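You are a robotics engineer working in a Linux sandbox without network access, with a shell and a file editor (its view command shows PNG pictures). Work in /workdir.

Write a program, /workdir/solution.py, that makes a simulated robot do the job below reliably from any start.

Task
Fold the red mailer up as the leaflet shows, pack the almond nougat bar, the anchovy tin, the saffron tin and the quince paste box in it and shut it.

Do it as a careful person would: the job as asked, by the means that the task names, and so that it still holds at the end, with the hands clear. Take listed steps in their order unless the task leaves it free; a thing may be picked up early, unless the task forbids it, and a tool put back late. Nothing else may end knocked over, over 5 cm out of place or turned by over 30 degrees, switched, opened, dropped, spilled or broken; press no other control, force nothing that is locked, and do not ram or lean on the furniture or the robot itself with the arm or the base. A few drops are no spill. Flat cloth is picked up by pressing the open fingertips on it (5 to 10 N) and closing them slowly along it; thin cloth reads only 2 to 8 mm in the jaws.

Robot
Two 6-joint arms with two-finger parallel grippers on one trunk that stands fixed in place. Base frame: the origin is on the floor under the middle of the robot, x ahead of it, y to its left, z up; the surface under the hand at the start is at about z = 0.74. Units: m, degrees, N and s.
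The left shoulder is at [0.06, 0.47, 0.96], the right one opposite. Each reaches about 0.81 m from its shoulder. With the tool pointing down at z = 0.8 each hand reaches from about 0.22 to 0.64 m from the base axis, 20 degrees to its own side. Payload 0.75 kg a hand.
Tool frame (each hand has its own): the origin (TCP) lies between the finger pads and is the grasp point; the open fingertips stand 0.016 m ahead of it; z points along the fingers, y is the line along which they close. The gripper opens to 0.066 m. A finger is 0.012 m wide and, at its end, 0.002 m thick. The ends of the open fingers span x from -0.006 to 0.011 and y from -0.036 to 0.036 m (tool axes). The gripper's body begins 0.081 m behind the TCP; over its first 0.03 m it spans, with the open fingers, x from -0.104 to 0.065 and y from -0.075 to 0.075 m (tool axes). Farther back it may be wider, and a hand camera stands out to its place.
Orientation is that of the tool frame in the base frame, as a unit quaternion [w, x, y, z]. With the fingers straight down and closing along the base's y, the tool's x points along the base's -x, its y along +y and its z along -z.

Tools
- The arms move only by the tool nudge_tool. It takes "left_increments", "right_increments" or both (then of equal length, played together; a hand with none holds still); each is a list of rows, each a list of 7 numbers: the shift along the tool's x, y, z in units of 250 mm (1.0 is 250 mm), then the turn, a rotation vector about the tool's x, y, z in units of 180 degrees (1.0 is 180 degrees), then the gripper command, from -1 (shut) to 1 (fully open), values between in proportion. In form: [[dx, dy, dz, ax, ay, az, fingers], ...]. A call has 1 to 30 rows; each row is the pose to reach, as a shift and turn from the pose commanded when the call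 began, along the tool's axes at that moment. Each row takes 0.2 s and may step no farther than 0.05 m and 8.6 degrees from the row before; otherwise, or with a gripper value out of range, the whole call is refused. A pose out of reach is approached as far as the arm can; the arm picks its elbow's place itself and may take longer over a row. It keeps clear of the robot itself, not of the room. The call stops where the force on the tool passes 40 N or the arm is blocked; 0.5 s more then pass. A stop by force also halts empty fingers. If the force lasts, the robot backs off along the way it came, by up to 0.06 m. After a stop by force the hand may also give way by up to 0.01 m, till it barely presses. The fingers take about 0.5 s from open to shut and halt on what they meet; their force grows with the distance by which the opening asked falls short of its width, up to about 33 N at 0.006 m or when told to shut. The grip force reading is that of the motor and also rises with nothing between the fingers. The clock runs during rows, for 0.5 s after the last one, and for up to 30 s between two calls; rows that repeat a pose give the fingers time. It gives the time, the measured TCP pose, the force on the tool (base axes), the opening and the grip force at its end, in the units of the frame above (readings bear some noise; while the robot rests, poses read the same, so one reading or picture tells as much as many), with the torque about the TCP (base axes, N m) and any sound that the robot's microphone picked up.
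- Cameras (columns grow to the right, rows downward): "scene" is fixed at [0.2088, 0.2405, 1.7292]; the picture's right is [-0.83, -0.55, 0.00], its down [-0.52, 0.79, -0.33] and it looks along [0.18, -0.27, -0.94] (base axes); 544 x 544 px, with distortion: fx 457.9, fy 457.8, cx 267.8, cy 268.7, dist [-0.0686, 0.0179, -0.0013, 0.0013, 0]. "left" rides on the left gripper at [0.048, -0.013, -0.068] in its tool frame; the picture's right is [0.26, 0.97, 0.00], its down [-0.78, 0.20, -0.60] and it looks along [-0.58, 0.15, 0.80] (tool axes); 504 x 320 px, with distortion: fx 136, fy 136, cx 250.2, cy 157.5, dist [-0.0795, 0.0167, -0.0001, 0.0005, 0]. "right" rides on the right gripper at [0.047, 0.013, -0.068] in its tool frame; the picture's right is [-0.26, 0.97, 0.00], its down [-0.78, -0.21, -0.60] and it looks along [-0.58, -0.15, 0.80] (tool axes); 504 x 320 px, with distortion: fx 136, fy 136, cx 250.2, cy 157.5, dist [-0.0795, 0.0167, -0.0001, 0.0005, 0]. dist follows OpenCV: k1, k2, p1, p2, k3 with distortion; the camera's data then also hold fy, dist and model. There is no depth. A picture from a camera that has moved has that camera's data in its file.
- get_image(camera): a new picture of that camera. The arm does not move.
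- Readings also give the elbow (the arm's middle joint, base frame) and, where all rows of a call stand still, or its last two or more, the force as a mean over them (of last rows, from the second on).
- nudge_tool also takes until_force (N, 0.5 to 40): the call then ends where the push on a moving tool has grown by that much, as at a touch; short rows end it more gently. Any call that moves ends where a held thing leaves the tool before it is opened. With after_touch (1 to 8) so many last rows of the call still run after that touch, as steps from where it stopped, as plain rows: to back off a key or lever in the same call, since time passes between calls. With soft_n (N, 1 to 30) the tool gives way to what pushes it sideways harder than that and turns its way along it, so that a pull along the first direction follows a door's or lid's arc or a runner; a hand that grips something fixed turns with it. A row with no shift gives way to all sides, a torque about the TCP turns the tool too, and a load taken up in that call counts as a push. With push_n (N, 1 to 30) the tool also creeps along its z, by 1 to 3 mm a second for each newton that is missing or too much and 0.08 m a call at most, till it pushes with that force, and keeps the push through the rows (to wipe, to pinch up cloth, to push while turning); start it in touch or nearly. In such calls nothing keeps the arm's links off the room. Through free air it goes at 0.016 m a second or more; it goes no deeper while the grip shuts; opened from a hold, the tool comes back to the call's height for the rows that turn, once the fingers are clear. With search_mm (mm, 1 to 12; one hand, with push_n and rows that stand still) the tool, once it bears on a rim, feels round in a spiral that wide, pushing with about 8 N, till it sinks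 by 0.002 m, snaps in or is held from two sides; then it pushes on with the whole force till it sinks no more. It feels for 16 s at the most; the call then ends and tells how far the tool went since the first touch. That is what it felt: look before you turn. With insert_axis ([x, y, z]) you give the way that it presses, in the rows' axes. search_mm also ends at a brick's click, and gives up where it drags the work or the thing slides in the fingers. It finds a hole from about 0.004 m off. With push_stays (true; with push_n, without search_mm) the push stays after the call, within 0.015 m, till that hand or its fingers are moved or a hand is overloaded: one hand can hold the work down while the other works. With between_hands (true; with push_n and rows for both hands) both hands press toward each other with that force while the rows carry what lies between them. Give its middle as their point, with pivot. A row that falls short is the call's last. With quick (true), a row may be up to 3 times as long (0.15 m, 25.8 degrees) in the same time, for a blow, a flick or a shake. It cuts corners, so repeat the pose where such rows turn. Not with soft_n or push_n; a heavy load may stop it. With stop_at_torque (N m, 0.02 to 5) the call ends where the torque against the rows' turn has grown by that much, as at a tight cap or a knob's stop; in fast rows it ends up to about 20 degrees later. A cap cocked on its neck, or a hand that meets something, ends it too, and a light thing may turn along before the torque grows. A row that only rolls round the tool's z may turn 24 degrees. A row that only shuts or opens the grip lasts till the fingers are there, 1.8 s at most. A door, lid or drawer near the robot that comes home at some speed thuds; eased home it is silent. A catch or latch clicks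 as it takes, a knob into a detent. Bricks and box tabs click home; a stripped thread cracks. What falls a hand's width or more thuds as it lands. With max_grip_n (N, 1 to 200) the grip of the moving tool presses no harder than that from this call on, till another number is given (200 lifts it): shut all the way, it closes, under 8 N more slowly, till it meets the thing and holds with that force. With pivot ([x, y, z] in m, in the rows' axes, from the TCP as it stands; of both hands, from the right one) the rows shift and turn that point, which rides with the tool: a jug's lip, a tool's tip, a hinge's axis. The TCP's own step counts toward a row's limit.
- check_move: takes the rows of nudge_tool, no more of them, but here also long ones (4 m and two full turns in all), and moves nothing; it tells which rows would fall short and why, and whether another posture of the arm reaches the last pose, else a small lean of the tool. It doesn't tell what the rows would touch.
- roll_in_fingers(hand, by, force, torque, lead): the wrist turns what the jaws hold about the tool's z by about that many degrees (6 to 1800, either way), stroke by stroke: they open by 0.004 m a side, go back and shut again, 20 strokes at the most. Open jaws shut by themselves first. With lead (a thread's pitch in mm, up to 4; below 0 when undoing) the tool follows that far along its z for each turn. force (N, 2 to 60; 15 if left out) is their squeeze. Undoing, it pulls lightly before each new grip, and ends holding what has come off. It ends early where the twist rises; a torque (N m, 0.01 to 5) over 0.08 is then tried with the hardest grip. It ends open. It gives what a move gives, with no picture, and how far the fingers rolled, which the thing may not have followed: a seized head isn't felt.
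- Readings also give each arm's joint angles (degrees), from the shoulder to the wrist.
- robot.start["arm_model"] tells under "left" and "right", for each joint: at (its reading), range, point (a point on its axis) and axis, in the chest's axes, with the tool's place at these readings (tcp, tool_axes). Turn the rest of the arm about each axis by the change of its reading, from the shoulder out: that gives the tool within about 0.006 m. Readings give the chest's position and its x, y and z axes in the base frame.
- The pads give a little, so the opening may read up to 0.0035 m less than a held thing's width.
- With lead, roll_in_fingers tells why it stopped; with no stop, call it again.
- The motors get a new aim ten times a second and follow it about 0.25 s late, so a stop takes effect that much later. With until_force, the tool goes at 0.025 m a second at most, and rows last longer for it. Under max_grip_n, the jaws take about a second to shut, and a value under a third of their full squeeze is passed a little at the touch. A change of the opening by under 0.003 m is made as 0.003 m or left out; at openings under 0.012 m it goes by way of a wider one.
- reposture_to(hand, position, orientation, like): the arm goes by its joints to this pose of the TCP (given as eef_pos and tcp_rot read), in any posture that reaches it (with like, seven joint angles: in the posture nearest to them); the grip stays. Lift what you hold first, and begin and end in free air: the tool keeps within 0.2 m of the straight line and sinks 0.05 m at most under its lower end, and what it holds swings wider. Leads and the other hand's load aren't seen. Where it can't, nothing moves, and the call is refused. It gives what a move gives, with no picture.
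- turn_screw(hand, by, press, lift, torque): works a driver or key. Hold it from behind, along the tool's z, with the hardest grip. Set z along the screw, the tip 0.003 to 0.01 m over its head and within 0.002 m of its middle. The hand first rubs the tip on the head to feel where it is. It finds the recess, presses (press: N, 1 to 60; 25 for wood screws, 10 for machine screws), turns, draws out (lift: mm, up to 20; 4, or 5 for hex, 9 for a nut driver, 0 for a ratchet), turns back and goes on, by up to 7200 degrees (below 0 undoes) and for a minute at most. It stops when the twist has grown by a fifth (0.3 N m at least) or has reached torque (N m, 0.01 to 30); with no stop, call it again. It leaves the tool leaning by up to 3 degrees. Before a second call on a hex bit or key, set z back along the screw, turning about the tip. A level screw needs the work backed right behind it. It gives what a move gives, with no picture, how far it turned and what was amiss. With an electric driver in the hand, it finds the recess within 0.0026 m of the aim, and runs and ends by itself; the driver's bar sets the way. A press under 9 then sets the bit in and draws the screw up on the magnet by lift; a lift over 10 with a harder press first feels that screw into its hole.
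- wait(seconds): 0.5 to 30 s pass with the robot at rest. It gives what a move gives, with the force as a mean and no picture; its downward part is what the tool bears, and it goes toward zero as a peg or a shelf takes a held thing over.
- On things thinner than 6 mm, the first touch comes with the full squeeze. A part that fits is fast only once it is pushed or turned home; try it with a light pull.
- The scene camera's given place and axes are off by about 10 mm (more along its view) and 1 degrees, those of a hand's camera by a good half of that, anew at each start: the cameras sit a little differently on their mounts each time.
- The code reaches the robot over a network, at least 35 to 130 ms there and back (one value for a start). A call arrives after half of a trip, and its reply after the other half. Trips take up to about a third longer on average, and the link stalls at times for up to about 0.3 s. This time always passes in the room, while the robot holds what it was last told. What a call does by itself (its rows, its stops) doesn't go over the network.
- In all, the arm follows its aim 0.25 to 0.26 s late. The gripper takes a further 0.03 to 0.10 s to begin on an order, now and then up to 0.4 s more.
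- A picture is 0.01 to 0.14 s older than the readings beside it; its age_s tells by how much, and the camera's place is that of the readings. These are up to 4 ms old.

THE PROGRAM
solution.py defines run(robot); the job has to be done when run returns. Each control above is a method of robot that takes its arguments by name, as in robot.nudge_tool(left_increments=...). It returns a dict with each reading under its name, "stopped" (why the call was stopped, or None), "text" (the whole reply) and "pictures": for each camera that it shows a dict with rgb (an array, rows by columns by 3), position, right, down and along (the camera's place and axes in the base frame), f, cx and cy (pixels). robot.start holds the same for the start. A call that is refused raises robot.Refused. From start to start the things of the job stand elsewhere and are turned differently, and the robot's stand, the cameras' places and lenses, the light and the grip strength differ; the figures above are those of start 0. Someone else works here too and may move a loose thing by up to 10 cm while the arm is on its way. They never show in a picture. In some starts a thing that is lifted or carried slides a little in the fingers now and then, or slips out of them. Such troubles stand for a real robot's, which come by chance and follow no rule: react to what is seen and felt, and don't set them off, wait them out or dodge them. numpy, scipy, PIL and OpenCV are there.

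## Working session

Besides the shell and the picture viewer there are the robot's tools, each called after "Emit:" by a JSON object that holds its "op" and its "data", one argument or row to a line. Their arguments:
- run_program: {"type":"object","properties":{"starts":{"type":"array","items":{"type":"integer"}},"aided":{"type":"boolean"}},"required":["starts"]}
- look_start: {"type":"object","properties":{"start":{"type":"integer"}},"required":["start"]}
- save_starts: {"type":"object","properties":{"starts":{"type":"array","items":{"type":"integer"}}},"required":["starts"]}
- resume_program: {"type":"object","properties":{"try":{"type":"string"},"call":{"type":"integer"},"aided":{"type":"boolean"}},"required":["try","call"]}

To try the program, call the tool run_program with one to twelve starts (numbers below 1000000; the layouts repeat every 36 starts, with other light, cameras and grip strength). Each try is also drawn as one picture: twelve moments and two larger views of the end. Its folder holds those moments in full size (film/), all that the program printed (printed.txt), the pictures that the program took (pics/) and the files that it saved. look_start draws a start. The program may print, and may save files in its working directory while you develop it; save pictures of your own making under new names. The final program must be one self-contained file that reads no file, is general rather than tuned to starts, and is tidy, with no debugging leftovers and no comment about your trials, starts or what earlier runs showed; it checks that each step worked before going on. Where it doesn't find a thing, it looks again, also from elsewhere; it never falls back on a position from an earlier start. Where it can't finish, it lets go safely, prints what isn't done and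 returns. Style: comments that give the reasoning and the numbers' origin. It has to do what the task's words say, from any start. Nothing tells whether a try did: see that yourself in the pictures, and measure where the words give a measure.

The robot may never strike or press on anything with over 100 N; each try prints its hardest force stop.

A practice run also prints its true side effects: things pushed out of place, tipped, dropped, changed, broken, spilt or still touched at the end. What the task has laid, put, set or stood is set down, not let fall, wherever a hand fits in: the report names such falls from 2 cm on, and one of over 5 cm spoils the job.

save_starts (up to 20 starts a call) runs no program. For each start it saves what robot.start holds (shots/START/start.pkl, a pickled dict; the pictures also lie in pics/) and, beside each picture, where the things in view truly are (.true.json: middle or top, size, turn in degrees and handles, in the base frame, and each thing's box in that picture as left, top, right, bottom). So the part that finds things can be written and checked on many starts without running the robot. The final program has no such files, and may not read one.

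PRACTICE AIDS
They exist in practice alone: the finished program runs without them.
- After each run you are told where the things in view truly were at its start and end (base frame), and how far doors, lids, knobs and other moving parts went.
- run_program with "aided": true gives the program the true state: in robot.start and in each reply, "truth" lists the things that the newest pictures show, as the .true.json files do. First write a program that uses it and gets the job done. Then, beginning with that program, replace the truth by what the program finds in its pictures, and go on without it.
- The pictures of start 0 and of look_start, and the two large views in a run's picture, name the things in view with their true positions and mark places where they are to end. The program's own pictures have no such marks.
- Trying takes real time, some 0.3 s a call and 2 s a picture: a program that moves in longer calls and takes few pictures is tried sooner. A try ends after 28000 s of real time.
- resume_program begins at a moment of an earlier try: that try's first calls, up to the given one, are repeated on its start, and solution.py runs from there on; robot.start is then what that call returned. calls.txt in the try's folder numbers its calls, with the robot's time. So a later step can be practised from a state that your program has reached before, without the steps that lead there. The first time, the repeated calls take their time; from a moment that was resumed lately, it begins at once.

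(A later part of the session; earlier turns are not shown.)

```bash
cd /workdir && cat p/70_fold.py
```

```text
# ---------------------------------------------------------------- folding
# The board's creases keep about 0.6 of a bend beyond 12 degrees, so a panel that is to stay
# square has to be bent nearly double.

OPEN = 0.066
SIDES = {"left": 1, "right": -1}
WALLS = {"back": 1, "front": -1}
RIM_HEIGHT = 60.6   # mm: top of a finished side wall


def pad(side, opening=OPEN):
    """The end of one finger's pad, in tool axes."""
    return TIP + Y * side * opening / 2


def jaws(opening):
    """The gripper command for an opening (m)."""
    return float(np.clip(2 * opening / OPEN - 1, -1, 1))


class Folder(Watcher):
    """The single moves that fold the mailer. Each ends with a look at what it has done."""

    def __init__(self, robot):
        super().__init__(robot)
        self.holding = None     # the place at which the right hand presses the mailer down
        self.locked = set()     # the sides whose tabs are home

    def at(self, place, R, point, fingers=None):
        """Way point that puts the tool's `point` at `place` (mm), with both place and R in mailer axes."""
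        R = self.mailer.axes @ R
        return self.mailer.point(*place) - R @ point, R, fingers

    def felt(self, arm, point):
        """Where the tool's `point` is, in mailer axes (mm)."""
        p, R = self.where(arm)
        return self.mailer.axes.T @ (p + R @ point - self.mailer.point(0, 0, 0)) / MM

    def check_clamp(self, panel):
        """Jaws shut on the board read 1.8 mm, empty ones 0."""
        if not 0.0007 < self.reply["left_grip_width"] < 0.005:
            raise Failed(f"the {panel} isn't between the fingers")

    def survey(self, folds=None, moved=0.005, otherwise=()):
        """Look at the mailer from the left, without turning the wrist over; again if it is found elsewhere."""
        arm, flipped = self.left, self.left.aim[4] < 0
        for again in range(3):
            before = self.mailer.place.copy()
            middle = self.mailer.point(0, 0, 0).clip(vec(0.36, -0.1, 0), vec(0.44, 0.3, 1)) + Z * 0.03 * again
            front = -0.04 * np.sign(cosd(before[2]))    # from right beside it, the lid would be seen edge on
            if flipped:
                p, R = middle + vec(front, 0.22, 0.15), tool_frame(vec(0.05, -1, -0.3), -X)
            else:
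                p, R = middle + vec(front, 0.18, 0.16), tool_frame(vec(0.1, -0.5, -1), X)
            self.travel({arm: (p, R, 1)}, flipped)
            self.look([arm, None], folds, moved, otherwise, anywhere=True)
            if self.agreement > 0.5 and np.linalg.norm((self.mailer.place - before)[:2]) < 0.03:
                return
            self.let_up()
            moved = 0.015
        if self.agreement < 0.4:
            raise Failed("the mailer wasn't found")

    def press(self, arm, p, R, force):
        """Bring the fingertips down on what lies at this pose, and press with this force."""
        self.go({arm: [(p + Z * 0.012, R, None)]}, hold=0)
        self.go({arm: [(p + Z * 0.001, R, None), (*arm.pressing(p, R, force * Z / 2), None), (*arm.pressing(p, R, force), None)]},
                step=0.004)

    def hold_down(self):
        """Press the right fingertips on the flap or rim next to them, so that the mailer can't slide or turn."""
        if self.holding is not None and np.abs((self.mailer.place - self.holding) / vec(0.012, 0.012, 6)).max() < 1:
            return
        self.let_up()
        arm, side = self.right, "right" if cosd(self.mailer.place[2]) > 0 else "left"
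        s = SIDES[side]
        out = self.mailer.axes @ Y * s
        if side in self.locked:
            # The hand keeps away from the lid, and its wide side is turned outward to leave room for
            # the other hand. The rim is right over the floor's edge, so the push is a little inward.
            spot, roll, least, opening, force = vec(-26, s * 96, RIM_HEIGHT), -1, 25, 0.052, -24 * Z - 4 * out
        else:
            spot, roll, least, opening, force = vec(0, s * 185, CARD / MM), 1, 5, OPEN, -14 * Z
        for tilt in range(least, 56, 5):
            pose = lambda: self.at(spot, tool_frame(-Y * s * sind(tilt) - Z * cosd(tilt), X * s * roll), TIP + X * 0.003 * roll)[:2]
            if all(arm.within_reach(pose()[0] + Z * height, pose()[1]) for height in (-0.015, 0.05)):
                break
        p, R = pose()
        self.travel({arm: (p + Z * 0.08 + out * 0.03, R, jaws(opening))})
        self.go({arm: [(p + Z * 0.035 + out * 0.01, R, None)]}, hold=0)
        self.look([arm, None], moved=0.003)
        self.holding = self.mailer.place.copy()
        self.press(arm, *pose(), force)

    def let_up(self):
        if self.holding is not None:
            arm, self.holding = self.right, None
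            p, R = self.where(arm)
            self.go({arm: [(p + Z * 0.008, R, None)]}, step=0.006, hold=0)
            self.go({arm: [(p + Z * 0.07 - R[:, 2] * 0.06, R, None)]}, hold=0)
            self.park(arm)

    def drag(self, *places):
        """Slide the mailer through these places: by its front wall, or, while that lies flat,
        with the open fingertips pressed on its floor."""
        arm, wall, turn = self.left, self.mailer.folds["front"] > 60, places[-1][2] - self.mailer.place[2]
        s = np.sign(cosd(self.mailer.place[2]))
        self.let_up()

        def pose(place):
            # Where the mailer is too far off, the hand takes it nearer to the arm's side and slants.
            mailer = Mailer(*place)
            if wall:
                spot, R = (-60, 22 * s * slant, 36), about(X, -17 * s * slant) @ tool_frame(-Z + X * 0.03, X * roll)
            else:
                spot, R = (25 - 22 * slant, 0, CARD / MM), about(Y, -15 * slant) @ tool_frame(-Z, Y * roll)
            return mailer.point(*spot) - mailer.axes @ R @ TIP, mailer.axes @ R

        # Of the two ways to hold the hand, take the one that keeps the wrist's roll in its range.
        for slant, roll in ((slant, roll) for slant in range(3) for roll in (1, -1)):
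            if all(arm.within_reach(*pose(place)) for place in (self.mailer.place, *places)):
                p, R = pose(self.mailer.place)
                if abs(arm.posture(p, R)[5] + np.radians(turn) / 2) < np.pi / 2 and arm.within_reach(p + Z * 0.11, R):
                    break
        else:
            raise Failed("the mailer is out of reach")
        over = lambda: vec(*pose(self.mailer.place)[0][:2], TABLE + 0.146) - self.mailer.axes @ X * (0.002 if wall else 0.01)
        self.travel({arm: (over() + vec(0, 0.24, 0.04), R, 0.2 if wall else 1)})
        self.go({arm: [(over(), None, None)]})
        self.look([arm])
        p, R = pose(self.mailer.place)
        path = []
        for start, end in zip((self.mailer.place, *places), places):
            count = 4 + int(max(np.linalg.norm((end - start)[:2]) / 0.012, abs(end[2] - start[2]) / 4.5))
            path += [pose(start + (end - start) * part) for part in np.sin(np.linspace(0, np.pi / 2, count)) ** 2]
        self.go({arm: [(p + Z * 0.05, R, None)]}, hold=0)
        if wall:
            self.go({arm: [(p, R, None), (p, R, -0.3), (p, R, -0.7), (p, R, -1)]}, hold=2)
            self.check_clamp("front wall")
            self.go({arm: [(*step, None) for step in path]}, hold=2)
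        else:
            self.press(arm, p, R, -Z * 8)
            self.go({arm: [(*arm.pressing(*step, -Z * 8), None) for step in path]}, hold=2)
        self.mailer.place = places[-1].copy()
        p, R = self.where(arm)
        self.go({arm: [(p, R, -0.7), (p, R, -0.3)] if wall else [(p + Z * 0.008, R, None)]}, step=0.006, hold=1)
        self.go({arm: [(p + Z * 0.05, R, None), (over(), R, None), (over() + vec(0, 0.2, 0.03), R, None)]}, hold=0)
        self.survey(moved=0.015)

    def peel(self, edge, inward, radius, force=5):
        """Lift a flat flap by 60 degrees: push a fingertip against its cut edge, and carry that up by friction."""
        arm, R, point = self.left, tool_frame(inward * sind(18) - Z * cosd(18), -inward), pad(1)
        at = lambda ahead, z: self.at(edge + inward * ahead + Z * z, R, point, 1)
        height = lambda: self.felt(arm, point)[2]
        self.travel({arm: at(-50, 140)})
        self.go({arm: [at(-15, 50)]})
        self.look([arm])
        # The edge is only 2.6 mm high, so the table is felt for first, and then met again lightly:
        # a fingertip that presses on it sticks.
        self.go({arm: [at(-5, 14)]}, hold=0)
        self.go({arm: [at(-4, 6), at(-4, -0.8)]}, step=0.005)
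        table = height()
        self.go({arm: [at(-4, 10)]}, hold=0)
        self.go({arm: [at(-4, table + 2.5)]}, step=0.004)
        low = 2 * table + 2.9 - height()
        self.go({arm: [at(-4, low)]}, step=0.002)
        # Pushing with the waist joint alone leaves the height as it is.
        way = unit(np.cross(Z, at(0, 0)[0] - arm.shoulder))
        way *= np.sign(way @ self.mailer.axes @ inward)
        pushing = lambda ahead, z, push: (*arm.pressing(*at(ahead, z)[:2], push, point), 1)
        for _ in range(3):
            self.go({arm: [pushing(-4, low, way * (force + 1))]}, step=0.003)
            if (self.felt(arm, point) - edge) @ inward > -1.2:
                break
            low += 0.4
        self.go({arm: [pushing(radius * (1 - cosd(a)), table + radius * sind(a), force * (way * cosd(a) - Z * sind(a) / 2))
                       for a in range(4, 61, 4)]}, step=0.003, hold=0)
        return R

    def lift_ear(self, wall):
        """Bend a flat wall's left ear up, so that the fingers can get under it."""
        arm, ear, x = self.left, f"left {wall} ear", WALLS[wall] * 80
        R = self.peel(vec(x, 149.7, 0), -Y, 55)
        self.go({arm: [self.at(vec(x, 158, 60), R, pad(1)), self.at(vec(x, 165, 75), R, pad(1))]}, step=0.015)
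        self.mailer.folds[ear] = 25
        self.look([arm], {ear: 15}, otherwise=[{ear: 2}])

    def fold_wall(self, wall, place):
        """Clamp a wall's raised left ear and turn the wall over, while the table bears the floor.

        Once the wall stands, the mailer is carried along to `place`."""
        arm, ear, k = self.left, f"left {wall} ear", WALLS[wall]
        start, grip = self.mailer.place.copy(), tool_frame(-Y * cosd(20) - X * k * sind(20), -Z * k)
        first = self.mailer.folds[wall] if self.mailer.folds[wall] > 10 else 0

        def holding(angle, fingers=-1.0, carried=1.0):
            # The ear's own crease is bent so that the gripper's body stays off the table.
            bend = np.interp(angle, (0, 30, 60, 90, 120, 135, 157), (52, 48, 30, 5, -3, -18, -33))
            mailer = self.mailer.copy(**{wall: angle, ear: bend})
            mailer.place = start + (place - start) * carried
            p, R = mailer.on_panel(ear, (k * 92, 112, -1.3 * (fingers > -1)), grip)
            return p - R @ pad(k, OPEN * (1 + fingers) / 2) + Z * 0.003 * sind(angle) ** 2, R, fingers

        p, R, _ = holding(first, 0.3, 0)
        out = self.mailer.axes @ Y
        under = 0.005 * (R[:, 1] * k if first else -Z)
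        self.go({arm: [(arm.pose(arm.aim)[0] + out * 0.05 + Z * (0.1 if arm.pose(arm.aim)[0][2] < TABLE + 0.12 else 0), None, None)]}, hold=0)
        self.travel({arm: (p + out * 0.09 + Z * 0.13, holding(max(first, 15), 0.3, 0)[1], 0.3)}, flipped=True)
        self.go({arm: [(p + out * 0.055 + under, R, None)]}, hold=0)
        self.go({arm: [(p + out * 0.02 + under, R, None), (p, R, None)]}, step=0.012, hold=0)
        self.go({arm: [holding(first, fingers, 0) for fingers in (0, -0.3, -0.6, -0.9, -1)]}, hold=2)
        self.check_clamp(ear)
        self.let_up()
        angles = np.linspace(first, 120, 13)[1:]
        self.go({arm: [holding(a, carried=np.clip((i - 3) / 5, 0, 1)) for i, a in enumerate(angles)]}, hold=0)
        self.mailer.place = place.copy()
        # The crease ends at 148 degrees, and the soft arm needs 9 more to get it there.
        self.go({arm: [holding(135), holding(157)]})
        self.reply = self.robot.wait(seconds=25)    # a crease that is held goes on setting
        self.go({arm: [holding(a) for a in (135, 120, 100, 90)]}, hold=0)
        p, R, _ = holding(85)
        self.go({arm: [(p, R, -0.8), (p, R, -0.4), (p - R[:, 2] * 0.05 + Z * 0.02, R, None)]}, step=0.015, hold=0)
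        self.mailer.folds.update({wall: 86, ear: 3})
        self.survey({wall: 8, ear: 10, f"right {wall} ear": 8}, 0.015, [{wall: angle, ear: 20} for angle in (60, 35, 5)])

    def crease(self, panel):
        """Fold an ear or a wing from the side: sweep it round with one fingertip, then pinch it to its wall.

        The fingertip starts low and far from the crease, or it would push the wall over instead."""
        arm, (wall, (_, y), (_, s), _) = self.left, PANELS[panel]
        k = WALLS.get(wall, 1)
        # Where on the blank the fingertips are (mm) and how far the hand dips, at the sweep's start
        # and end: as low as the table and the other panels leave room for.
        heights, dips, radius = {"back": ((87, 98), (27, 20), 42), "front": ((81, 87), (32, 28), 42),
                                 "lid": ((152, 160), (15, 15), 34)}[wall]
        # A wall is left a little beyond upright; the lid stays as it is.
        rest, give = (87, 1) if wall in WALLS else (self.mailer.folds[wall], 0)
        finger = -s * k     # with the gripper's wide side up, this one is nearer to the box's middle

        def at(out, inside, opening, force=np.zeros(3), lean=0.0):
            height, dip = (np.interp(-out, (-20, 10), ends) for ends in (heights, dips))
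            grip = tool_frame(-Y * s * cosd(dip) - X * k * sind(dip), -Z * s * k)
            p, R = self.mailer.copy(**{wall: rest + give * lean}).on_panel(wall, (k * height, y + s * out, inside), grip)
            point = pad(finger, opening * MM)
            return *arm.pressing(p - R @ point, R, R @ grip.T @ force, point), jaws(opening * MM)

        def around(angle, gap, force=0.0, lean=0.0):
            r = np.interp(angle, (80, 140), (radius, 24))
            out, inside = r * cosd(angle) + 2 * sind(angle), r * sind(angle) - 2 * cosd(angle)
            return at(out, inside, max(inside, radius * (angle < 91)) + gap, force * vec(0, -s * sind(angle), max(0, cosd(angle))), lean)

        # The finger's back is a wedge of 25 degrees, so it has to start that much behind the panel.
        behind = min(self.mailer.folds[panel] - 35, 30)
        outside = at(75, radius * sind(behind) - 3, 20)
        p, R, _ = outside
        self.travel({arm: (p + Z * 0.06 - R[:, 2] * 0.03, R, jaws(0.02))}, flipped=True)
        self.go({arm: [outside, at(radius + 4, radius * sind(behind) - 3, 20)]}, step=0.02, hold=0)
        self.go({arm: [around(a, 12, 2.5 * np.clip(a / 60, 0, 1)) for a in np.linspace(behind + 10, 90, 9)]}, hold=0)
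        # From here on the other finger backs the wall.
        self.go({arm: [around(a, 4, 3) for a in (100, 110, 120, 130, 140)] + [around(150, -4, lean=6)]}, hold=2)
        self.reply = self.robot.wait(seconds=2)
        # It stays there while the jaws open, so that the wall is left as upright as its crease allows.
        self.go({arm: [around(a, 0, lean=8) for a in (140, 125, 110, 95)]}, step=0.015)
        self.go({arm: [at(0, radius, radius + 10), at(25, radius, radius + 10), at(75, radius, radius + 10)]}, step=0.015)
        self.mailer.folds[panel] = 90
        self.survey({panel: 12, wall: 5 if give else 8}, otherwise=[{panel: angle} for angle in (62, 35, 5)])

    def at_flap(self, side, finger, y, z, tilt, opening=66, inside=0.0):
        """Way point for a side flap: the outer (1) or inner (-1) fingertip is at y and z (mm), with the fingers tilted inward.

        On the first side the gripper's motor faces the lid, so the hand leans away from that. `inside`
        the box it is nearer to the middle, to clear the front wall, and leans more."""
        s = SIDES[side]
        R = about(Y, -10 * (1 + inside) * (s > 0)) @ tool_frame(-Y * s * sind(tilt) - Z * cosd(tilt), Y * s)
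        return self.at(vec(-33 + 16 * inside, s * y, z), R, pad(finger, opening * MM), jaws(opening * MM))

    @staticmethod
    def flap(side, *values):
        """Values for the three creases of a side flap."""
        return {f"{side} {name}": value for name, value in zip(("outer", "rim", "inner"), values)}

    def lift_flap(self, side):
        """Bend the end of a flat side flap up, so that a finger can get under it."""
        arm, s = self.left, SIDES[side]
        R = self.peel(vec(-31, s * 222.8, 0), -Y * s, 64)
        self.go({arm: [self.at(vec(-31, s * 203, 66), R, pad(1)), self.at(vec(-31, s * 235, 75), R, pad(1))]}, step=0.015)
        self.mailer.folds.update(self.flap(side, 2, 18, 5))
        self.look([arm], self.flap(side, 6, 12, 6), otherwise=[self.flap(side, 0, 1, 0)])

    @staticmethod
    def on_flap(outer, curl, depth, off=0.0):
        """y and z (mm) of the back of a flap's inner wall, `depth` in from its edge and `off` away from it.

        `curl` is the sum of the two creases along the rim. The first of them bends first, and
        gives some of that back once the tabs ride on the floor."""
        rim = np.interp(curl, (0, 90, 130, 157, 180), (0, 85, 98, 98, 65))
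        chain = (58, outer), (6.7, outer + rim), (55.7 - depth, outer + curl), (1.3 + off, outer + curl - 90)
        return vec(98.3, 1.3) + sum(length * vec(cosd(a), sind(a)) for length, a in chain)

    def raise_flap(self, side):
        """Break in the flap's creases: stand its outer wall up, then curl it along its rim, so that it will clear the ears."""
        arm = self.left
        under = lambda *steps: [self.at_flap(side, 1, y, z, 50) for y, z in steps]
        over = lambda *steps: [self.at_flap(side, -1, *step) for step in steps]
        # The fingertip works its way out toward the edge: the other way, friction would jam the flap.
        lifting = lambda *angles: under(*(self.on_flap(outer, 36 + outer / 10, 42 - outer / 7) for outer in angles))
        self.travel({arm: under((250, 75))[0]})
        self.go({arm: under((240, 30), (232, 7))}, step=0.02, hold=0)
        self.go({arm: under((185, 7)) + lifting(*range(0, 91, 10))}, step=0.012, hold=8)
        self.go({arm: lifting(75, 60, 45)}, step=0.02, hold=0)
        # As in a bending brake: one fingertip takes the outer wall down to the table, the other
        # finger is behind the inner wall, and the hand turns upright.
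        self.go({arm: over((112, 85, 42, 66), (120, 62, 38, 50), (128, 43, 34, 32))}, step=0.012, hold=0)
        self.go({arm: over((136, 30, 28, 22), (142, 18, 18, 16), (144, 9, 8, 12), (144, 4, 0, 12), (144, 3, -15, 12))},
                step=0.006, turn=5, hold=10)
        self.go({arm: over((143, 14, 0, 18), (136, 32, 8, 26), (122, 52, 8, 46), (106, 80, 8, 66), (106, 125, 8, 66), (140, 145, 8, 66))},
                step=0.016, hold=0)
        self.mailer.folds.update(self.flap(side, 21, 52, 2))
        self.survey(self.flap(side, 8, 8, 3), otherwise=[self.flap(side, 2, 52, 2), self.flap(side, 45, 5, 0), self.flap(side, 2, 10, 2)])

    def roll_flap(self, side):
        """Push the curled flap over the ears with one fingertip while the other backs its outer wall, and pinch its tabs home."""
        arm, folds = self.left, self.mailer.folds

        def at(outer, curl, depth, off=0.0, squeeze=0.0):
            # The hand turns upright as the inner wall comes down. The outer finger keeps well off
            # until it is lower than the rim; from then on its tip or its pad touches the outer wall.
            tilt = np.interp(outer + curl, (160, 178, 195, 210, 225, 238, 247, 270), (42, 32, 18, 5, -6, -12, -10, 0))
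            y, z = self.on_flap(outer, curl, depth, off)
            by_tip = (1.3 - (y - 98.3) * sind(outer) + (z - 1.3) * cosd(outer)) / sind(outer + tilt)
            by_pad = (99.6 + 58 * cosd(outer) - y) * cosd(tilt) - (1.3 + 58 * sind(outer) - z) * sind(tilt)
            opening = max(by_tip, by_pad) + np.interp(outer + curl, (130, 150, 180), (66, 20, 1)) + 2 * off
            return self.at_flap(side, -1, y + squeeze / 2, z, tilt, np.clip(opening - squeeze, 0, 66), inside=1)

        outer, curl = folds[side + " outer"], folds[side + " rim"] + folds[side + " inner"]
        p, R, _ = at(outer, curl, 16, 22)
        self.travel({arm: (p + Z * 0.07 + self.mailer.axes @ Y * SIDES[side] * 0.02, R, 1)})
        self.go({arm: [(p, R, 1)]}, hold=0)
        self.heard = ""
        way = (28, 56, 16), (38, 58, 16), (50, 64, 16), (62, 75, 14), (74, 86, 12), (84, 94, 10), (90, 105, 10), (90, 120, 12), (90, 135, 14)
        self.go({arm: [at(a, max(b, curl + 5), depth) for a, b, depth in way if a >= min(90, outer + 4)]}, step=0.01, hold=0)
        for eased in (0.0085, 0.0075, 0.0065):
            # From here the tabs ride on the floor, and the wall has to rise by 4 mm. As the hand
            # turns back upright, the pad's friction helps with that.
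            self.go({arm: [at(90, 148, 17), at(90, 157, 18), at(90, 165, 19), at(90, 173, 20), at(90, 180, 21), at(90, 180, 21, squeeze=10)]},
                    step=0.004, turn=4, hold=5)
            # Squeezed, the wall can't sink into its slots, so the grip is eased while the fingers stroke it down.
            p, R = arm.pose(arm.aim)
            self.go({arm: [(p, R, jaws(eased))]}, hold=7)
            self.go({arm: [(p - Z * 0.016, R, None)]}, step=0.002, hold=3)
            if "click" in self.heard:
                break
            self.go({arm: [(p - Z * 0.008, R, jaws(0.016)), (p, R, None)]}, step=0.004, hold=0)
        self.go({arm: [(None, None, -0.5), (None, None, -0.2), (p - R[:, 2] * 0.07, R, None), self.at_flap(side, 1, 220, 140, 15, 26, 1)]}, step=0.02)
        # A flap whose tabs aren't home springs back to about half of each bend.
        home, sprung = self.flap(side, 90, 80, 99.5), self.flap(side, 50, 45, 60)
        folds.update(home if "click" in self.heard else sprung)
        self.survey(self.flap(side, 8, 10, 10), otherwise=[home, sprung, self.flap(side, 45, 50, 10), self.flap(side, 21, 52, 2)])
        if self.mailer.folds[side + " outer"] > 78:
            home.update({name: 90 for wall in WALLS for name in (wall, f"{side} {wall} ear")})
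            self.mailer.folds.update(home)
            self.fixed.update(home)
            self.locked.add(side)

    def open_lid(self):
        """Clamp the tuck flap from its side and bend it in, while the lid is laid back out of the hands' way."""
        arm = self.left
        angles = lambda: vec(self.mailer.folds["lid"], self.mailer.folds["tuck"])

        def at(lid, tuck, fingers=-1.0, radius=22, y=20):
            p, R = self.mailer.copy(lid=lid, tuck=tuck).on_panel("tuck", (231.6 + radius, y, 0), tool_frame(-X, -Z))
            return p - R @ TIP, R, fingers

        self.travel({arm: at(*angles(), 0.3, 40, 220)})
        self.go({arm: [at(*angles(), 0.3, 40, 130)]})
        self.look([arm], {"lid": 6, "tuck": 6})
        start = angles()
        self.go({arm: [at(*start, 0.3, 30, 90)] + [at(*start, fingers) for fingers in (0.3, -0.1, -0.4, -0.7, -1)]}, step=0.02, hold=2)
        self.check_clamp("tuck flap")
        self.go({arm: [at(*start + (vec(-90, 138) - start) * part) for part in np.linspace(0.1, 1, 10)]}, step=0.015)
        self.reply = self.robot.wait(seconds=8)
        self.go({arm: [at(-75, 120), at(-60, 100), at(-47, 82), at(-47, 82, -0.6), at(-47, 82, -0.2), at(-47, 82, -0.2, 70),
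                       at(-47, 82, -0.2, 80, 150)]}, step=0.02, hold=0)
        self.mailer.folds.update(lid=-50, tuck=82)
        self.survey({"lid": 12, "tuck": 15}, otherwise=[{"lid": -25, "tuck": 45}, {"lid": 0, "tuck": 5}])

    def shut_lid(self):
        """Bring the lid over with the front fingertip on the tuck flap, and steer that in behind the front wall.

        Halfway the other fingertip meets the lid, so that the two pushes all but cancel; it then presses the lid home."""
        arm, lid, tuck = self.left, self.mailer.folds["lid"], self.mailer.folds["tuck"]

        def at(panel, flat, lid, tuck, tilt, opening, force=np.zeros(3), off=0):
            # Far back the hand also leans to the left, for its reach.
            R = self.mailer.axes @ about(X, np.interp(lid, (-50, 20), (-28, 0))) @ tool_frame(X * sind(tilt) - Z * cosd(tilt), X)
            p = self.mailer.copy(lid=lid, tuck=tuck).on_panel(panel, (flat, 10, -1.3 - off), R)[0]
            point = pad(-1 if panel == "tuck" else 1, opening * MM)
            return *arm.pressing(p - R @ point, R, self.mailer.axes @ force, point), jaws(opening * MM)

        def steer(lid, tuck, pushing=1, off=0):
            # The force that the two creases call for, at about 0.35 N m a radian each.
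            force = vec(np.interp(lid, (-45, 0, 40, 70), (-1.5, -0.5, 1.5, 2.5)), 0, np.interp(lid, (-45, 0), (-2, -4.5)))
            return at("tuck", 261.6, lid, tuck, np.interp(lid, (10, 42, 75), (0, -8, 25)), 44, force * pushing, off)

        def onward(*steps):
            return [steer(*step) for step in steps if step[0] > lid + 10]

        on_lid = lambda lid, tilt, opening, force, off=0: at("lid", 184, lid, 0, tilt, opening, -Z * force, off)
        if lid < 5:
            self.hold_down()
        p, R, fingers = steer(lid, tuck, 0, 12)
        self.travel({arm: (p + Z * 0.02 + Y * 0.16, R, fingers)})
        self.go({arm: [(p + Z * 0.012 + Y * 0.05, R, None), (p, R, None)]}, step=0.025)
        self.go({arm: [steer(lid + 2, tuck + 6), steer(lid + 10, max(95, tuck + 8)), *onward((-15, 100), (0, 102), (12, 102))]}, step=0.008)
        self.let_up()   # the right wing is about to pass the holding fingers
        # The tuck flap's edge clears the front wall from 102 degrees on.
        self.go({arm: onward((28, 102), (42, 106), (50, 109), (58, 111)) + [steer(lid, 112) for lid in (63, 68, 73)]}, step=0.008)
        self.go({arm: [on_lid(74, 22, 54, 5), on_lid(76, 14, 66, 5), on_lid(83, 6, 66, 6), on_lid(90, -3, 66, 7)]}, step=0.004)
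        self.go({arm: [on_lid(90, -3, 66, 14)]}, step=0.004, hold=3)
        self.go({arm: [on_lid(90, -3, 66, 0, 3), on_lid(90, -3, 66, 0, 25)]}, step=0.006, hold=0)
        self.go({arm: [on_lid(90, -3, 66, 0, 120)]}, step=0.02, hold=0)
        self.mailer.folds.update(lid=90, tuck=90)
        self.survey({"lid": 6, "tuck": 6}, 0.012, [{"lid": angle, "tuck": 85} for angle in (70, 45, 20, -5, -30)])
```

```bash
cd /workdir && cat p/80_pack.py p/90_job.py
```

```text
# ---------------------------------------------------------------- packing
# The fingers thicken so fast that they only fit in over the middle of the box, so the items are
# stacked there: three layers of 17 mm under a lid 55 mm above the floor.

# name: its place in the stack (mm to the left of the middle, layer)
STACK = {"anchovy tin": (0, 0), "quince paste box": (33, 1), "saffron tin": (-31, 1), "almond nougat bar": (0, 2)}
GRIP = 12   # N: enough for the heaviest item, and easy on the cartons
PLATFORM = 0.187, 0.85      # m: the robot lets no part of a hand be both behind this x and under this z


def hand_points(opening):
    """Points over a hand's fingers, the rail that they run on and its cameras (tool axes)."""
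    def block(*ranges):
        return np.stack(np.meshgrid(*[np.linspace(a, b, 2 + int((b - a) / 7)) for a, b in ranges]), -1).reshape(-1, 3) * MM

    parts = [block((-27, 27), (-78, 78), (-100, -73)), block((25, 67), (-27, 27), (-95, -64)), block((-106, -55), (-27, 27), (-135, -79))]
    for z in range(16, -70, -6):
        grown = min(1, (16 - z) / 55)
        finger = block((-2.5 - 23.5 * grown, 7.5 + 22.5 * grown), (0, 2 + 26 * grown), (z, z)) + Y * opening / 2
        parts += [finger, finger * vec(1, -1, 1)]
    return np.vstack(parts)


class Packer(Folder):
    """Finds the items and stacks them in the mailer."""

    def __init__(self, robot):
        super().__init__(robot)
        self.things = {}        # the tray, and the items that are known to lie somewhere
        self.packed = set()
        self.trail = []         # the way points by which the item in a hand has come

    def look_over_table(self, wanted):
        """Find the tray and the unpacked items; from further places until the wanted one is among them."""
        arm = self.right
        self.let_up()
        for heading in (35, 55, 15):
            views = []
            for radius in (0.27, 0.41, 0.53):
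                p = vec(*(arm.shoulder + about(Z, heading) @ X * radius)[:2], TABLE + 0.25)
                self.travel({arm: (p, self.reachable(arm, p, 0), 1)})
                views.append(self.view(arm))
            self.park(arm)
            found = []
            for name in SIZES:
                if name in self.packed:
                    continue
                thing = search_plane(name, views, vec(0.42, -0.14, TABLE), 0.32, found)
                if thing.score > (0.5 if name == "tray" else 0.62):
                    self.things[name] = self.grounded(thing)
                    found += [thing] * (name != "tray")
            if wanted in self.things:
                return
        raise Failed(f"the {wanted} wasn't found")

    def grounded(self, thing):
        """The thing with its foot at the height of what it lies on."""
        tray = self.things.get("tray")
        if thing.foot[2] <= TRAY_FLOOR and thing.name != "tray" and not self.in_mailer(thing):
            thing.foot[2] = TRAY_FLOOR if tray and tray.distance(thing.foot) < 0 else TABLE
        return thing

    def in_mailer(self, thing):
        return (np.abs((thing.foot - self.mailer.point(0, 0, 0)) @ self.mailer.axes)[:2] < (0.059, 0.098)).all()

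    def spot(self, name):
        """The item as it is to lie in the mailer."""
        y, layer = STACK[name]
        return Thing(name, self.mailer.point(-1, y, CARD / MM + 17 * layer), self.mailer.place[2] + 90)

    def beside(self, name):
        """The item on the table, in line with the stack and well clear of the right wall."""
        return Thing(name, self.mailer.point(-8, -190, 0), self.mailer.place[2] + 90)

    @staticmethod
    def over(thing, grasp, height=0.0, fingers=None):
        """Way point for a tool pose that is given in a thing's axes (y along its length), raised by `height`."""
        axes = about(Z, thing.yaw - 90)
        return thing.foot + axes @ grasp[0] + Z * height, axes @ grasp[1], fingers

    def fits(self, p, R, opening):
        """Whether a hand at this pose is clear of the mailer and of the robot's own platform."""
        points = p + hand_points(opening) @ R.T
        return not self.mailer.touches(points) and not (points[:, ::2] < PLATFORM).all(1).any()

    def serves(self, arm, thing, grasp, opening, heights=(0, 0.08)):
        poses = [self.over(thing, grasp, height)[:2] for height in heights]
        return all(arm.within_reach(*pose) for pose in poses) and all(self.fits(*pose, opening) for pose in poses)

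    def on_the_way(self, thing, goal):
        """The item at places between where it lies and its goal; it enters the mailer over the right wall."""
        end = self.beside(thing.name) if self.in_mailer(goal) and not self.in_mailer(thing) else goal
        return [Thing(thing.name, thing.foot + (end.foot - thing.foot) * part, thing.yaw + (end.yaw - thing.yaw) * part)
                for part in np.linspace(0, 1, 9)]

    def plan_grasp(self, arm, thing, goal):
        """A grip across the item's width that serves both where it lies and at its goal, or None.

        Of the item's two headings, `thing` is left with the one that the grip is meant for."""
        s, opening = SIDES[arm.name], thing.size[1] + 0.006
        turn = (thing.yaw - goal.yaw + 90) % 180 - 90
        for tilt, lean in sorted(((tilt, lean) for tilt in range(0, 41, 4) for lean in (0, -4, 4, -8, 8)),
                                 key=lambda pair: pair[0] + 4 * abs(pair[1])):
            # The gripper's narrow side is the lower one, and the lowest corner of a fingertip is 5 mm up.
            R = about(Y, lean) @ tool_frame(-Y * s * sind(tilt) - Z * cosd(tilt), X * s)
            grasp = Z * MM * (5 + 5 * sind(tilt) + 23 * abs(sind(lean))) - R @ TIP, R
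            if not self.serves(arm, goal, grasp, opening - 0.004, (0, TABLE + 0.08 - goal.foot[2])):
                continue
            for way in (turn, turn - 180 * np.sign(turn)):
                thing.yaw = goal.yaw + way
                if self.serves(arm, thing, grasp, opening) and all(arm.within_reach(*self.over(place, grasp, 0.04)[:2])
                                                                   for place in self.on_the_way(thing, goal)):
                    return grasp
        return None

    def plan(self, thing):
        """The hand, grip and goal for an item, or None. Where the tray keeps the mailer out of the
        right hand's reach, that hand sets the item down beside it, and the left one packs it."""
        options = [(self.right, self.spot)]
        if self.mailer.place[1] > 0.2:
            options = [(self.left, self.spot), (self.right, self.beside)]
        for arm, goal in options:
            if grasp := self.plan_grasp(arm, thing, goal(thing.name)):
                return arm, grasp, goal
        return None

    def approach(self, arm, name, grasp, opening):
        """Come down over an item, and find it afresh on the way: it may have been moved."""
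        thing = self.things.pop(name)
        self.park(self.left if arm is self.right else self.right)
        if arm is self.left:    # it keeps in front of the open lid
            self.travel({arm: self.over(self.spot(name), grasp, 0.11)})
            self.go({arm: [self.over(self.beside(name), grasp, 0.12)]}, hold=0)
        self.travel({arm: self.over(thing, grasp, 0.1, jaws(opening))})
        for heights, half, least in (((0.08,), 0.04, 0.65), ((0.045, 0.03), 0.012, 0.42)):
            self.go({arm: [self.over(thing, grasp, height) for height in heights]})
            view = self.view(arm)
            seen = search_plane(name, [view], thing.foot, half)
            turn = (seen.yaw - thing.yaw + 90) % 180 - 90
            if seen.score < least:
                raise Failed(f"the {name} isn't where it was")
            seen.yaw = thing.yaw + turn
            # Close up the fingers hide much of its outline, so there it is only checked.
            if half > 0.02:
                thing = self.grounded(refine(seen, view))
            if abs(turn) > 15 or np.linalg.norm((seen.foot - thing.foot)[:2]) > 0.007:
                self.things[name] = seen
                raise Failed(f"the {name} has moved")
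        return thing

    def slide(self, name):
        """Slide an item that can't be gripped where it lies, with both fingertips pressed on its top."""
        arm, thing, tray = self.right, self.things[name], self.things["tray"]
        toward = unit(((tray.foot if tray.distance(thing.foot) < 0 else vec(0.36, -0.2, 0)) - thing.foot) * vec(1, 1, 0))
        opening = min(OPEN, thing.size[0] - 0.016)
        # The fingertips stand in line with its length, and the hand tilts about that line, narrow side down.
        for tilt, half_turn in ((tilt, half_turn) for tilt in range(0, 56, 5) for half_turn in (0, 180)):
            R = about(Z, half_turn) @ tool_frame(X * sind(tilt) - Z * cosd(tilt), Y)
            grasp = Z * thing.size[2] - R @ (TIP + X * 0.004 * (tilt > 0)), R
            if self.serves(arm, thing, grasp, opening, (-0.012, 0.08)):
                break
        thing = self.approach(arm, name, grasp, opening)
        moved = lambda length: Thing(name, thing.foot + toward * length, thing.yaw)
        length = next((length for length in np.arange(0.02, 0.1, 0.01) if self.plan(moved(length))), 0.08) + 0.025
        self.press(arm, *self.over(thing, grasp)[:2], -Z * 5)
        self.go({arm: [(*arm.pressing(*self.over(moved(length * part), grasp)[:2], toward * 2 - Z * 5), None)
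                       for part in np.linspace(0, 1, 6)]}, step=0.008)
        self.things[name] = moved(length)
        self.go({arm: [self.over(moved(length), grasp, 0.01), self.over(moved(length), grasp, 0.08)]}, step=0.015, hold=0)

    def check_grip(self, arm, thing):
        """The pads give by up to 3.5 mm."""
        if not -0.005 < self.reply[arm.name + "_grip_width"] - thing.size[1] < 0.004:
            raise Failed(f"the {thing.name} isn't in the fingers")

    def find_in_mailer(self, arm, name, grasp):
        """Look for an item from above its spot. It counts as packed if the next one can be laid beside or on it."""
        spot = self.spot(name)
        self.go({arm: [self.over(spot, grasp, TABLE + 0.085 - spot.foot[2])]}, step=0.012)
        seen = search_plane(name, [self.view(arm)], spot.foot, 0.05)
        if seen.score > 0.55:
            off = (seen.foot - spot.foot) @ self.mailer.axes
            if (np.abs(off) < (0.012, 0.02 if STACK[name][0] == 0 else 0.008, 1)).all() and abs(sind(seen.yaw - spot.yaw)) < 0.35:
                self.packed.add(name)
            else:
                self.things[name] = seen
        self.go({arm: [(arm.pose(arm.aim)[0] + self.mailer.axes @ Y * SIDES[arm.name] * 0.19, None, None)]}, hold=0)

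    def pack(self, name):
        """One move toward having this item in the mailer."""
        self.let_up()
        if name not in self.things:
            self.look_over_table(name)
        if not (plan := self.plan(self.things[name])):
            return self.slide(name)
        arm, grasp, goal = plan
        width = self.things[name].size[1]
        thing = self.approach(arm, name, grasp, width + (0.008 if self.in_mailer(self.things[name]) else 0.015))
        self.go({arm: [self.over(thing, grasp)]}, step=0.007)
        self.go({arm: [(None, None, -1)]}, hold=3, max_grip_n=GRIP)
        self.check_grip(arm, thing)
        self.carrying, self.trail = arm.name, [self.over(thing, grasp)]
        try:
            self.carry(arm, thing, grasp, goal)
            self.go({arm: [self.over(goal(name), grasp, 0.012)]}, step=0.015, hold=0)
            self.go({arm: [self.over(goal(name), grasp, -0.0015)]}, step=0.004)
        except Failed:
            # One that slips out over the mailer is looked for there first.
            if self.reply[arm.name + "_grip_width"] > 0.02 or not self.in_mailer(Thing(name, self.where(arm)[0], 0)):
                raise
        self.carrying = None
        self.go({arm: [(None, None, jaws(width + 0.006))]}, hold=3, max_grip_n=200)
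        if self.in_mailer(goal(name)):
            self.find_in_mailer(arm, name, grasp)
        else:
            self.go({arm: [self.over(goal(name), grasp, 0.02), self.over(goal(name), grasp, 0.12)]}, step=0.015, hold=0)
            self.things[name] = goal(name)

    def carry(self, arm, thing, grasp, goal):
        """Take the item to above its goal, as low as is free, so that it wouldn't fall far."""
        name, way = thing.name, self.on_the_way(thing, goal(thing.name))
        level = lambda place, height: self.over(place, grasp, TABLE + height - place.foot[2])
        low = next((height for height in (0.036, 0.06) if height > thing.foot[2] - TABLE + 0.01
                    and all(self.fits(*level(place, height)[:2], thing.size[1] + 0.02) for place in way)
                    and not any(self.mailer.touches(place.outline()[0].reshape(-1, 3) * vec(1, 1, 0) + Z * (TABLE + height), 0.015)
                                for place in way)), 0.076)

        def onward(*points, **options):
            self.go({arm: list(points)}, **options)
            self.trail += points
            self.check_grip(arm, thing)

        onward(level(thing, low), step=0.015, hold=0)
        onward(*(level(place, low) for place in way[4::4]), step=0.025)
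        if self.in_mailer(goal(name)):
            onward(level(way[-1], 0.076), step=0.02)
            self.look([arm, None], moved=0.003)
            onward(level(goal(name), 0.076), step=0.02)

    def put_back(self):
        """Take an item that is still in the fingers back the way it came, and set it down."""
        arm = getattr(self, self.carrying)
        if self.reply[arm.name + "_grip_width"] > 0.02:
            p, R, _ = self.trail[0]
            self.go({arm: self.trail[:0:-1] + [(p + Z * 0.012, R, None)]}, step=0.02, hold=0)
            self.go({arm: [(p, R, None)]}, step=0.004)
        self.carrying = None


# ---------------------------------------------------------------- the job

class Job(Packer):
    """Chooses the places and the order of the moves."""

    def __init__(self, robot):
        super().__init__(robot)
        self.nearest = None     # the mailer's place for the lid's moves, once chosen

    def clear_of_tray(self, least, room):
        """The y, `least` or more, that leaves this much room to the tray."""
        return max(least, self.things["tray"].outline()[0][..., 1].max() + 0.012 + room)

    def working_place(self, side):
        """Where the mailer lies with that side toward the left hand, and within its reach for all moves."""
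        if side == "left":
            return vec(0.412, self.clear_of_tray(0.17, 0.235), -4)
        return vec(0.415, self.clear_of_tray(0.10, 0.14), -182)

    def lid_place(self):
        """As near to the right arm as the tray allows; the open lid has to stay clear of a hand over the items."""
        if self.nearest is None:
            items = [thing for name, thing in self.things.items() if name != "tray"]
            for y in np.arange(0.055, 0.2, 0.005):
                mailer = Mailer(0.35, y, -5)
                if (all(self.things["tray"].distance(mailer.point(x, -100, 0)) > 0.014 for x in range(-60, 61, 20)) and
                        all(np.linalg.norm(item.foot - mailer.point(x, -87, 0)) > 0.1 for x in range(60, 151, 30) for item in items)):
                    break
            self.nearest = mailer.place
        return self.nearest

    def packing_place(self):
        """There, if the right hand reaches the floor from there. Otherwise, with room for an item between it and the tray."""
        near = self.lid_place()
        return near if near[1] < 0.105 else vec(0.365, self.clear_of_tray(0.24, 0.265), -5)

    def bring_to(self, place, slack=(0.016, 0.03, 6)):
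        """Drag the mailer to a place, unless it is near enough."""
        for _ in range(3):
            now = self.mailer.place
            if (np.abs(place - now) < slack).all():
                return
            # It is turned round where its flat flap clears the tray and the left wrist can follow.
            pivot = vec(0.415, self.clear_of_tray(0.17, 0.235) if len(self.locked) < 2 else self.clear_of_tray(0.15, 0.14))
            turn = place[2] - now[2]
            if abs(turn) < 60:
                self.drag(place)
            elif now[0] > 0.445 or now[1] < 0.06:
                self.drag(vec(*pivot, now[2]))
            else:
                self.drag(vec(*pivot, now[2] + np.sign(turn) * 10), vec(*pivot, place[2]), place)

    def raise_wall(self, wall):
        y, ear = self.working_place("left")[1], f"left {wall} ear"
        # The front ear is only within the wrist's range with the mailer far out and turned to the right.
        places = {"back": vec(0.42, y, -17), "front": vec(0.41, y, -9)}
        x, now, yaw = self.mailer.place
        if wall == "front" and self.mailer.folds[wall] < 60:
            self.bring_to(places["back"], (0.016, 0.04, 5.5))
        elif not (0.275 < min(x, x + 0.185 * sind(yaw)) and x < 0.43 and now < 0.34 and abs(yaw) < 20):
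            self.bring_to(vec(x.clip(0.32, 0.38), min(max(now, y), 0.3), 0), (0.02, 0.03, 5))
        self.hold_down()
        if self.mailer.folds[wall] < 10 and self.mailer.folds[ear] < 13:
            self.lift_ear(wall)
        if self.mailer.folds[wall] >= 10 or self.mailer.folds[ear] >= 13:
            self.fold_wall(wall, places[wall])

    def fold_in(self, panel):
        side = panel.split()[0]
        self.bring_to(self.lid_place(), (0.011, 0.012, 5)) if panel == "left wing" else self.bring_to(self.working_place(side))
        self.hold_down()
        self.crease(panel)

    def lock_side(self, side):
        angles = lambda: vec(*(self.mailer.folds[name] for name in self.flap(side, 0, 0, 0)))
        lifted = lambda: angles() @ (2, 1, 1) >= 7      # about the height of the flap's edge in mm
        curled = lambda: angles() @ (0, 1, 1) >= 36
        self.bring_to(self.working_place(side), (0.03, 0.04, 10))
        self.hold_down()
        if not lifted():
            self.lift_flap(side)
        if lifted() and not curled():
            self.raise_flap(side)
        if curled():
            self.roll_flap(side)

    def fold_tuck_flap(self):
        self.bring_to(self.lid_place(), (0.016, 0.03, 8))
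        self.hold_down()
        self.open_lid()

    def pack_in(self, name):
        self.bring_to(self.packing_place(), (0.016, 0.016, 8))
        self.pack(name)

    def close_up(self):
        self.bring_to(self.lid_place(), (0.02, 0.03, 8))
        self.shut_lid()

    def steps(self):
        """The steps in their order: what each is, whether it is done, and the move that does it."""
        folds, full = self.mailer.folds, len(self.packed) == len(STACK)
        for wall in WALLS:
            yield f"raising the {wall} wall", folds[wall] > 75, lambda: self.raise_wall(wall)
        for side in SIDES:
            for ear in (f"{side} {wall} ear" for wall in WALLS):
                # Once the flap stands, it covers the ears and pushes them the rest of the way.
                yield f"folding the {ear} in", folds[ear] > 78 or folds[side + " outer"] > 30, lambda: self.fold_in(ear)
            yield f"locking the {side} side", side in self.locked, lambda: self.lock_side(side)
        for wing in ("right wing", "left wing"):
            yield f"folding the {wing} in", folds[wing] > 79 or folds["tuck"] > 30, lambda: self.fold_in(wing)
        yield "folding the tuck flap in", full or folds["lid"] < -38 and folds["tuck"] > 65, self.fold_tuck_flap
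        for name in STACK:
            yield f"packing the {name}", name in self.packed, lambda: self.pack_in(name)
        yield "shutting the lid", folds["lid"] > 85, self.close_up

    def withdraw(self, arm):
        """Let go; draw the hand back along its fingers, up, and out to its side past the lid."""
        p, R = self.where(arm)
        arm.aim, arm.way = arm.joints(self.reply), np.zeros(6)
        if p[2] > TABLE + 0.24 or not self.mailer:
            return
        fingers = jaws(max(self.reply[arm.name + "_grip_width"] + 0.006, 0.02))
        for back in (0.06, 0.03, 0):
            away = p - R[:, 2] * back + Z * 0.02
            high = vec(*away[:2], max(away[2], TABLE + 0.14))
            if all(arm.reach(point, R, arm.aim) is not None for point in (away, high)):
                break
        self.go({arm: [(p + Z * 0.002, R, fingers)] * 3}, max_grip_n=200)
        self.go({arm: [(away, R, None), (high, R, None)]}, step=0.015)
        out = self.mailer.axes @ Y * np.sign(cosd(self.mailer.place[2])) * SIDES[arm.name]
        aside = high + out * max(0, 0.18 - (high - self.mailer.point(0, 0, 0)) @ out)
        if arm.reach(aside, R, arm.aim) is not None:
            self.go({arm: [(aside, R, None)]}, step=0.025, hold=0)

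    def clear_hands(self):
        """Set down what is held, and take both hands away from the work."""
        self.holding = None
        for move in (lambda: self.carrying and self.put_back(), lambda: self.withdraw(self.left),
                     lambda: self.withdraw(self.right), lambda: self.park(self.right)):
            self.attempt("clearing the hands", move)
        self.carrying = None

    def attempt(self, what, move):
        try:
            move()
            return True
        except (Failed, self.robot.Refused) as why:
            print(f"{what}: {why}")
            return False

    def recover(self):
        """After a failed move: free both hands and take stock of the mailer."""
        self.clear_hands()
        self.survey({name: 8 for name in self.mailer.folds}, 0.015)

    def work(self):
        """Do the first undone step, over and over. Returns what is left undone."""
        tried = []
        while step := next((step for step in self.steps() if not step[1]), None):
            what, _, move = step
            tried.append(what)
            if tried.count(what) > 7:
                break
            if not (self.attempt(what, move) or any(self.attempt("finding the mailer", self.recover) for _ in range(3))):
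                break
        return [what for what, done, _ in self.steps() if not done]

    def finish(self):
        self.clear_hands()
        self.attempt("clearing the hands", lambda: self.park(self.left))


def run(robot):
    job = Job(robot)
    try:
        job.settle_in()
        job.look_over_table("tray")
        undone = job.work()
    except (Failed, robot.Refused) as why:
        undone = [f"everything, because {why}"]
    job.finish()
    print("Not done: " + "; ".join(undone) if undone else "The mailer is folded, packed and shut.")
```

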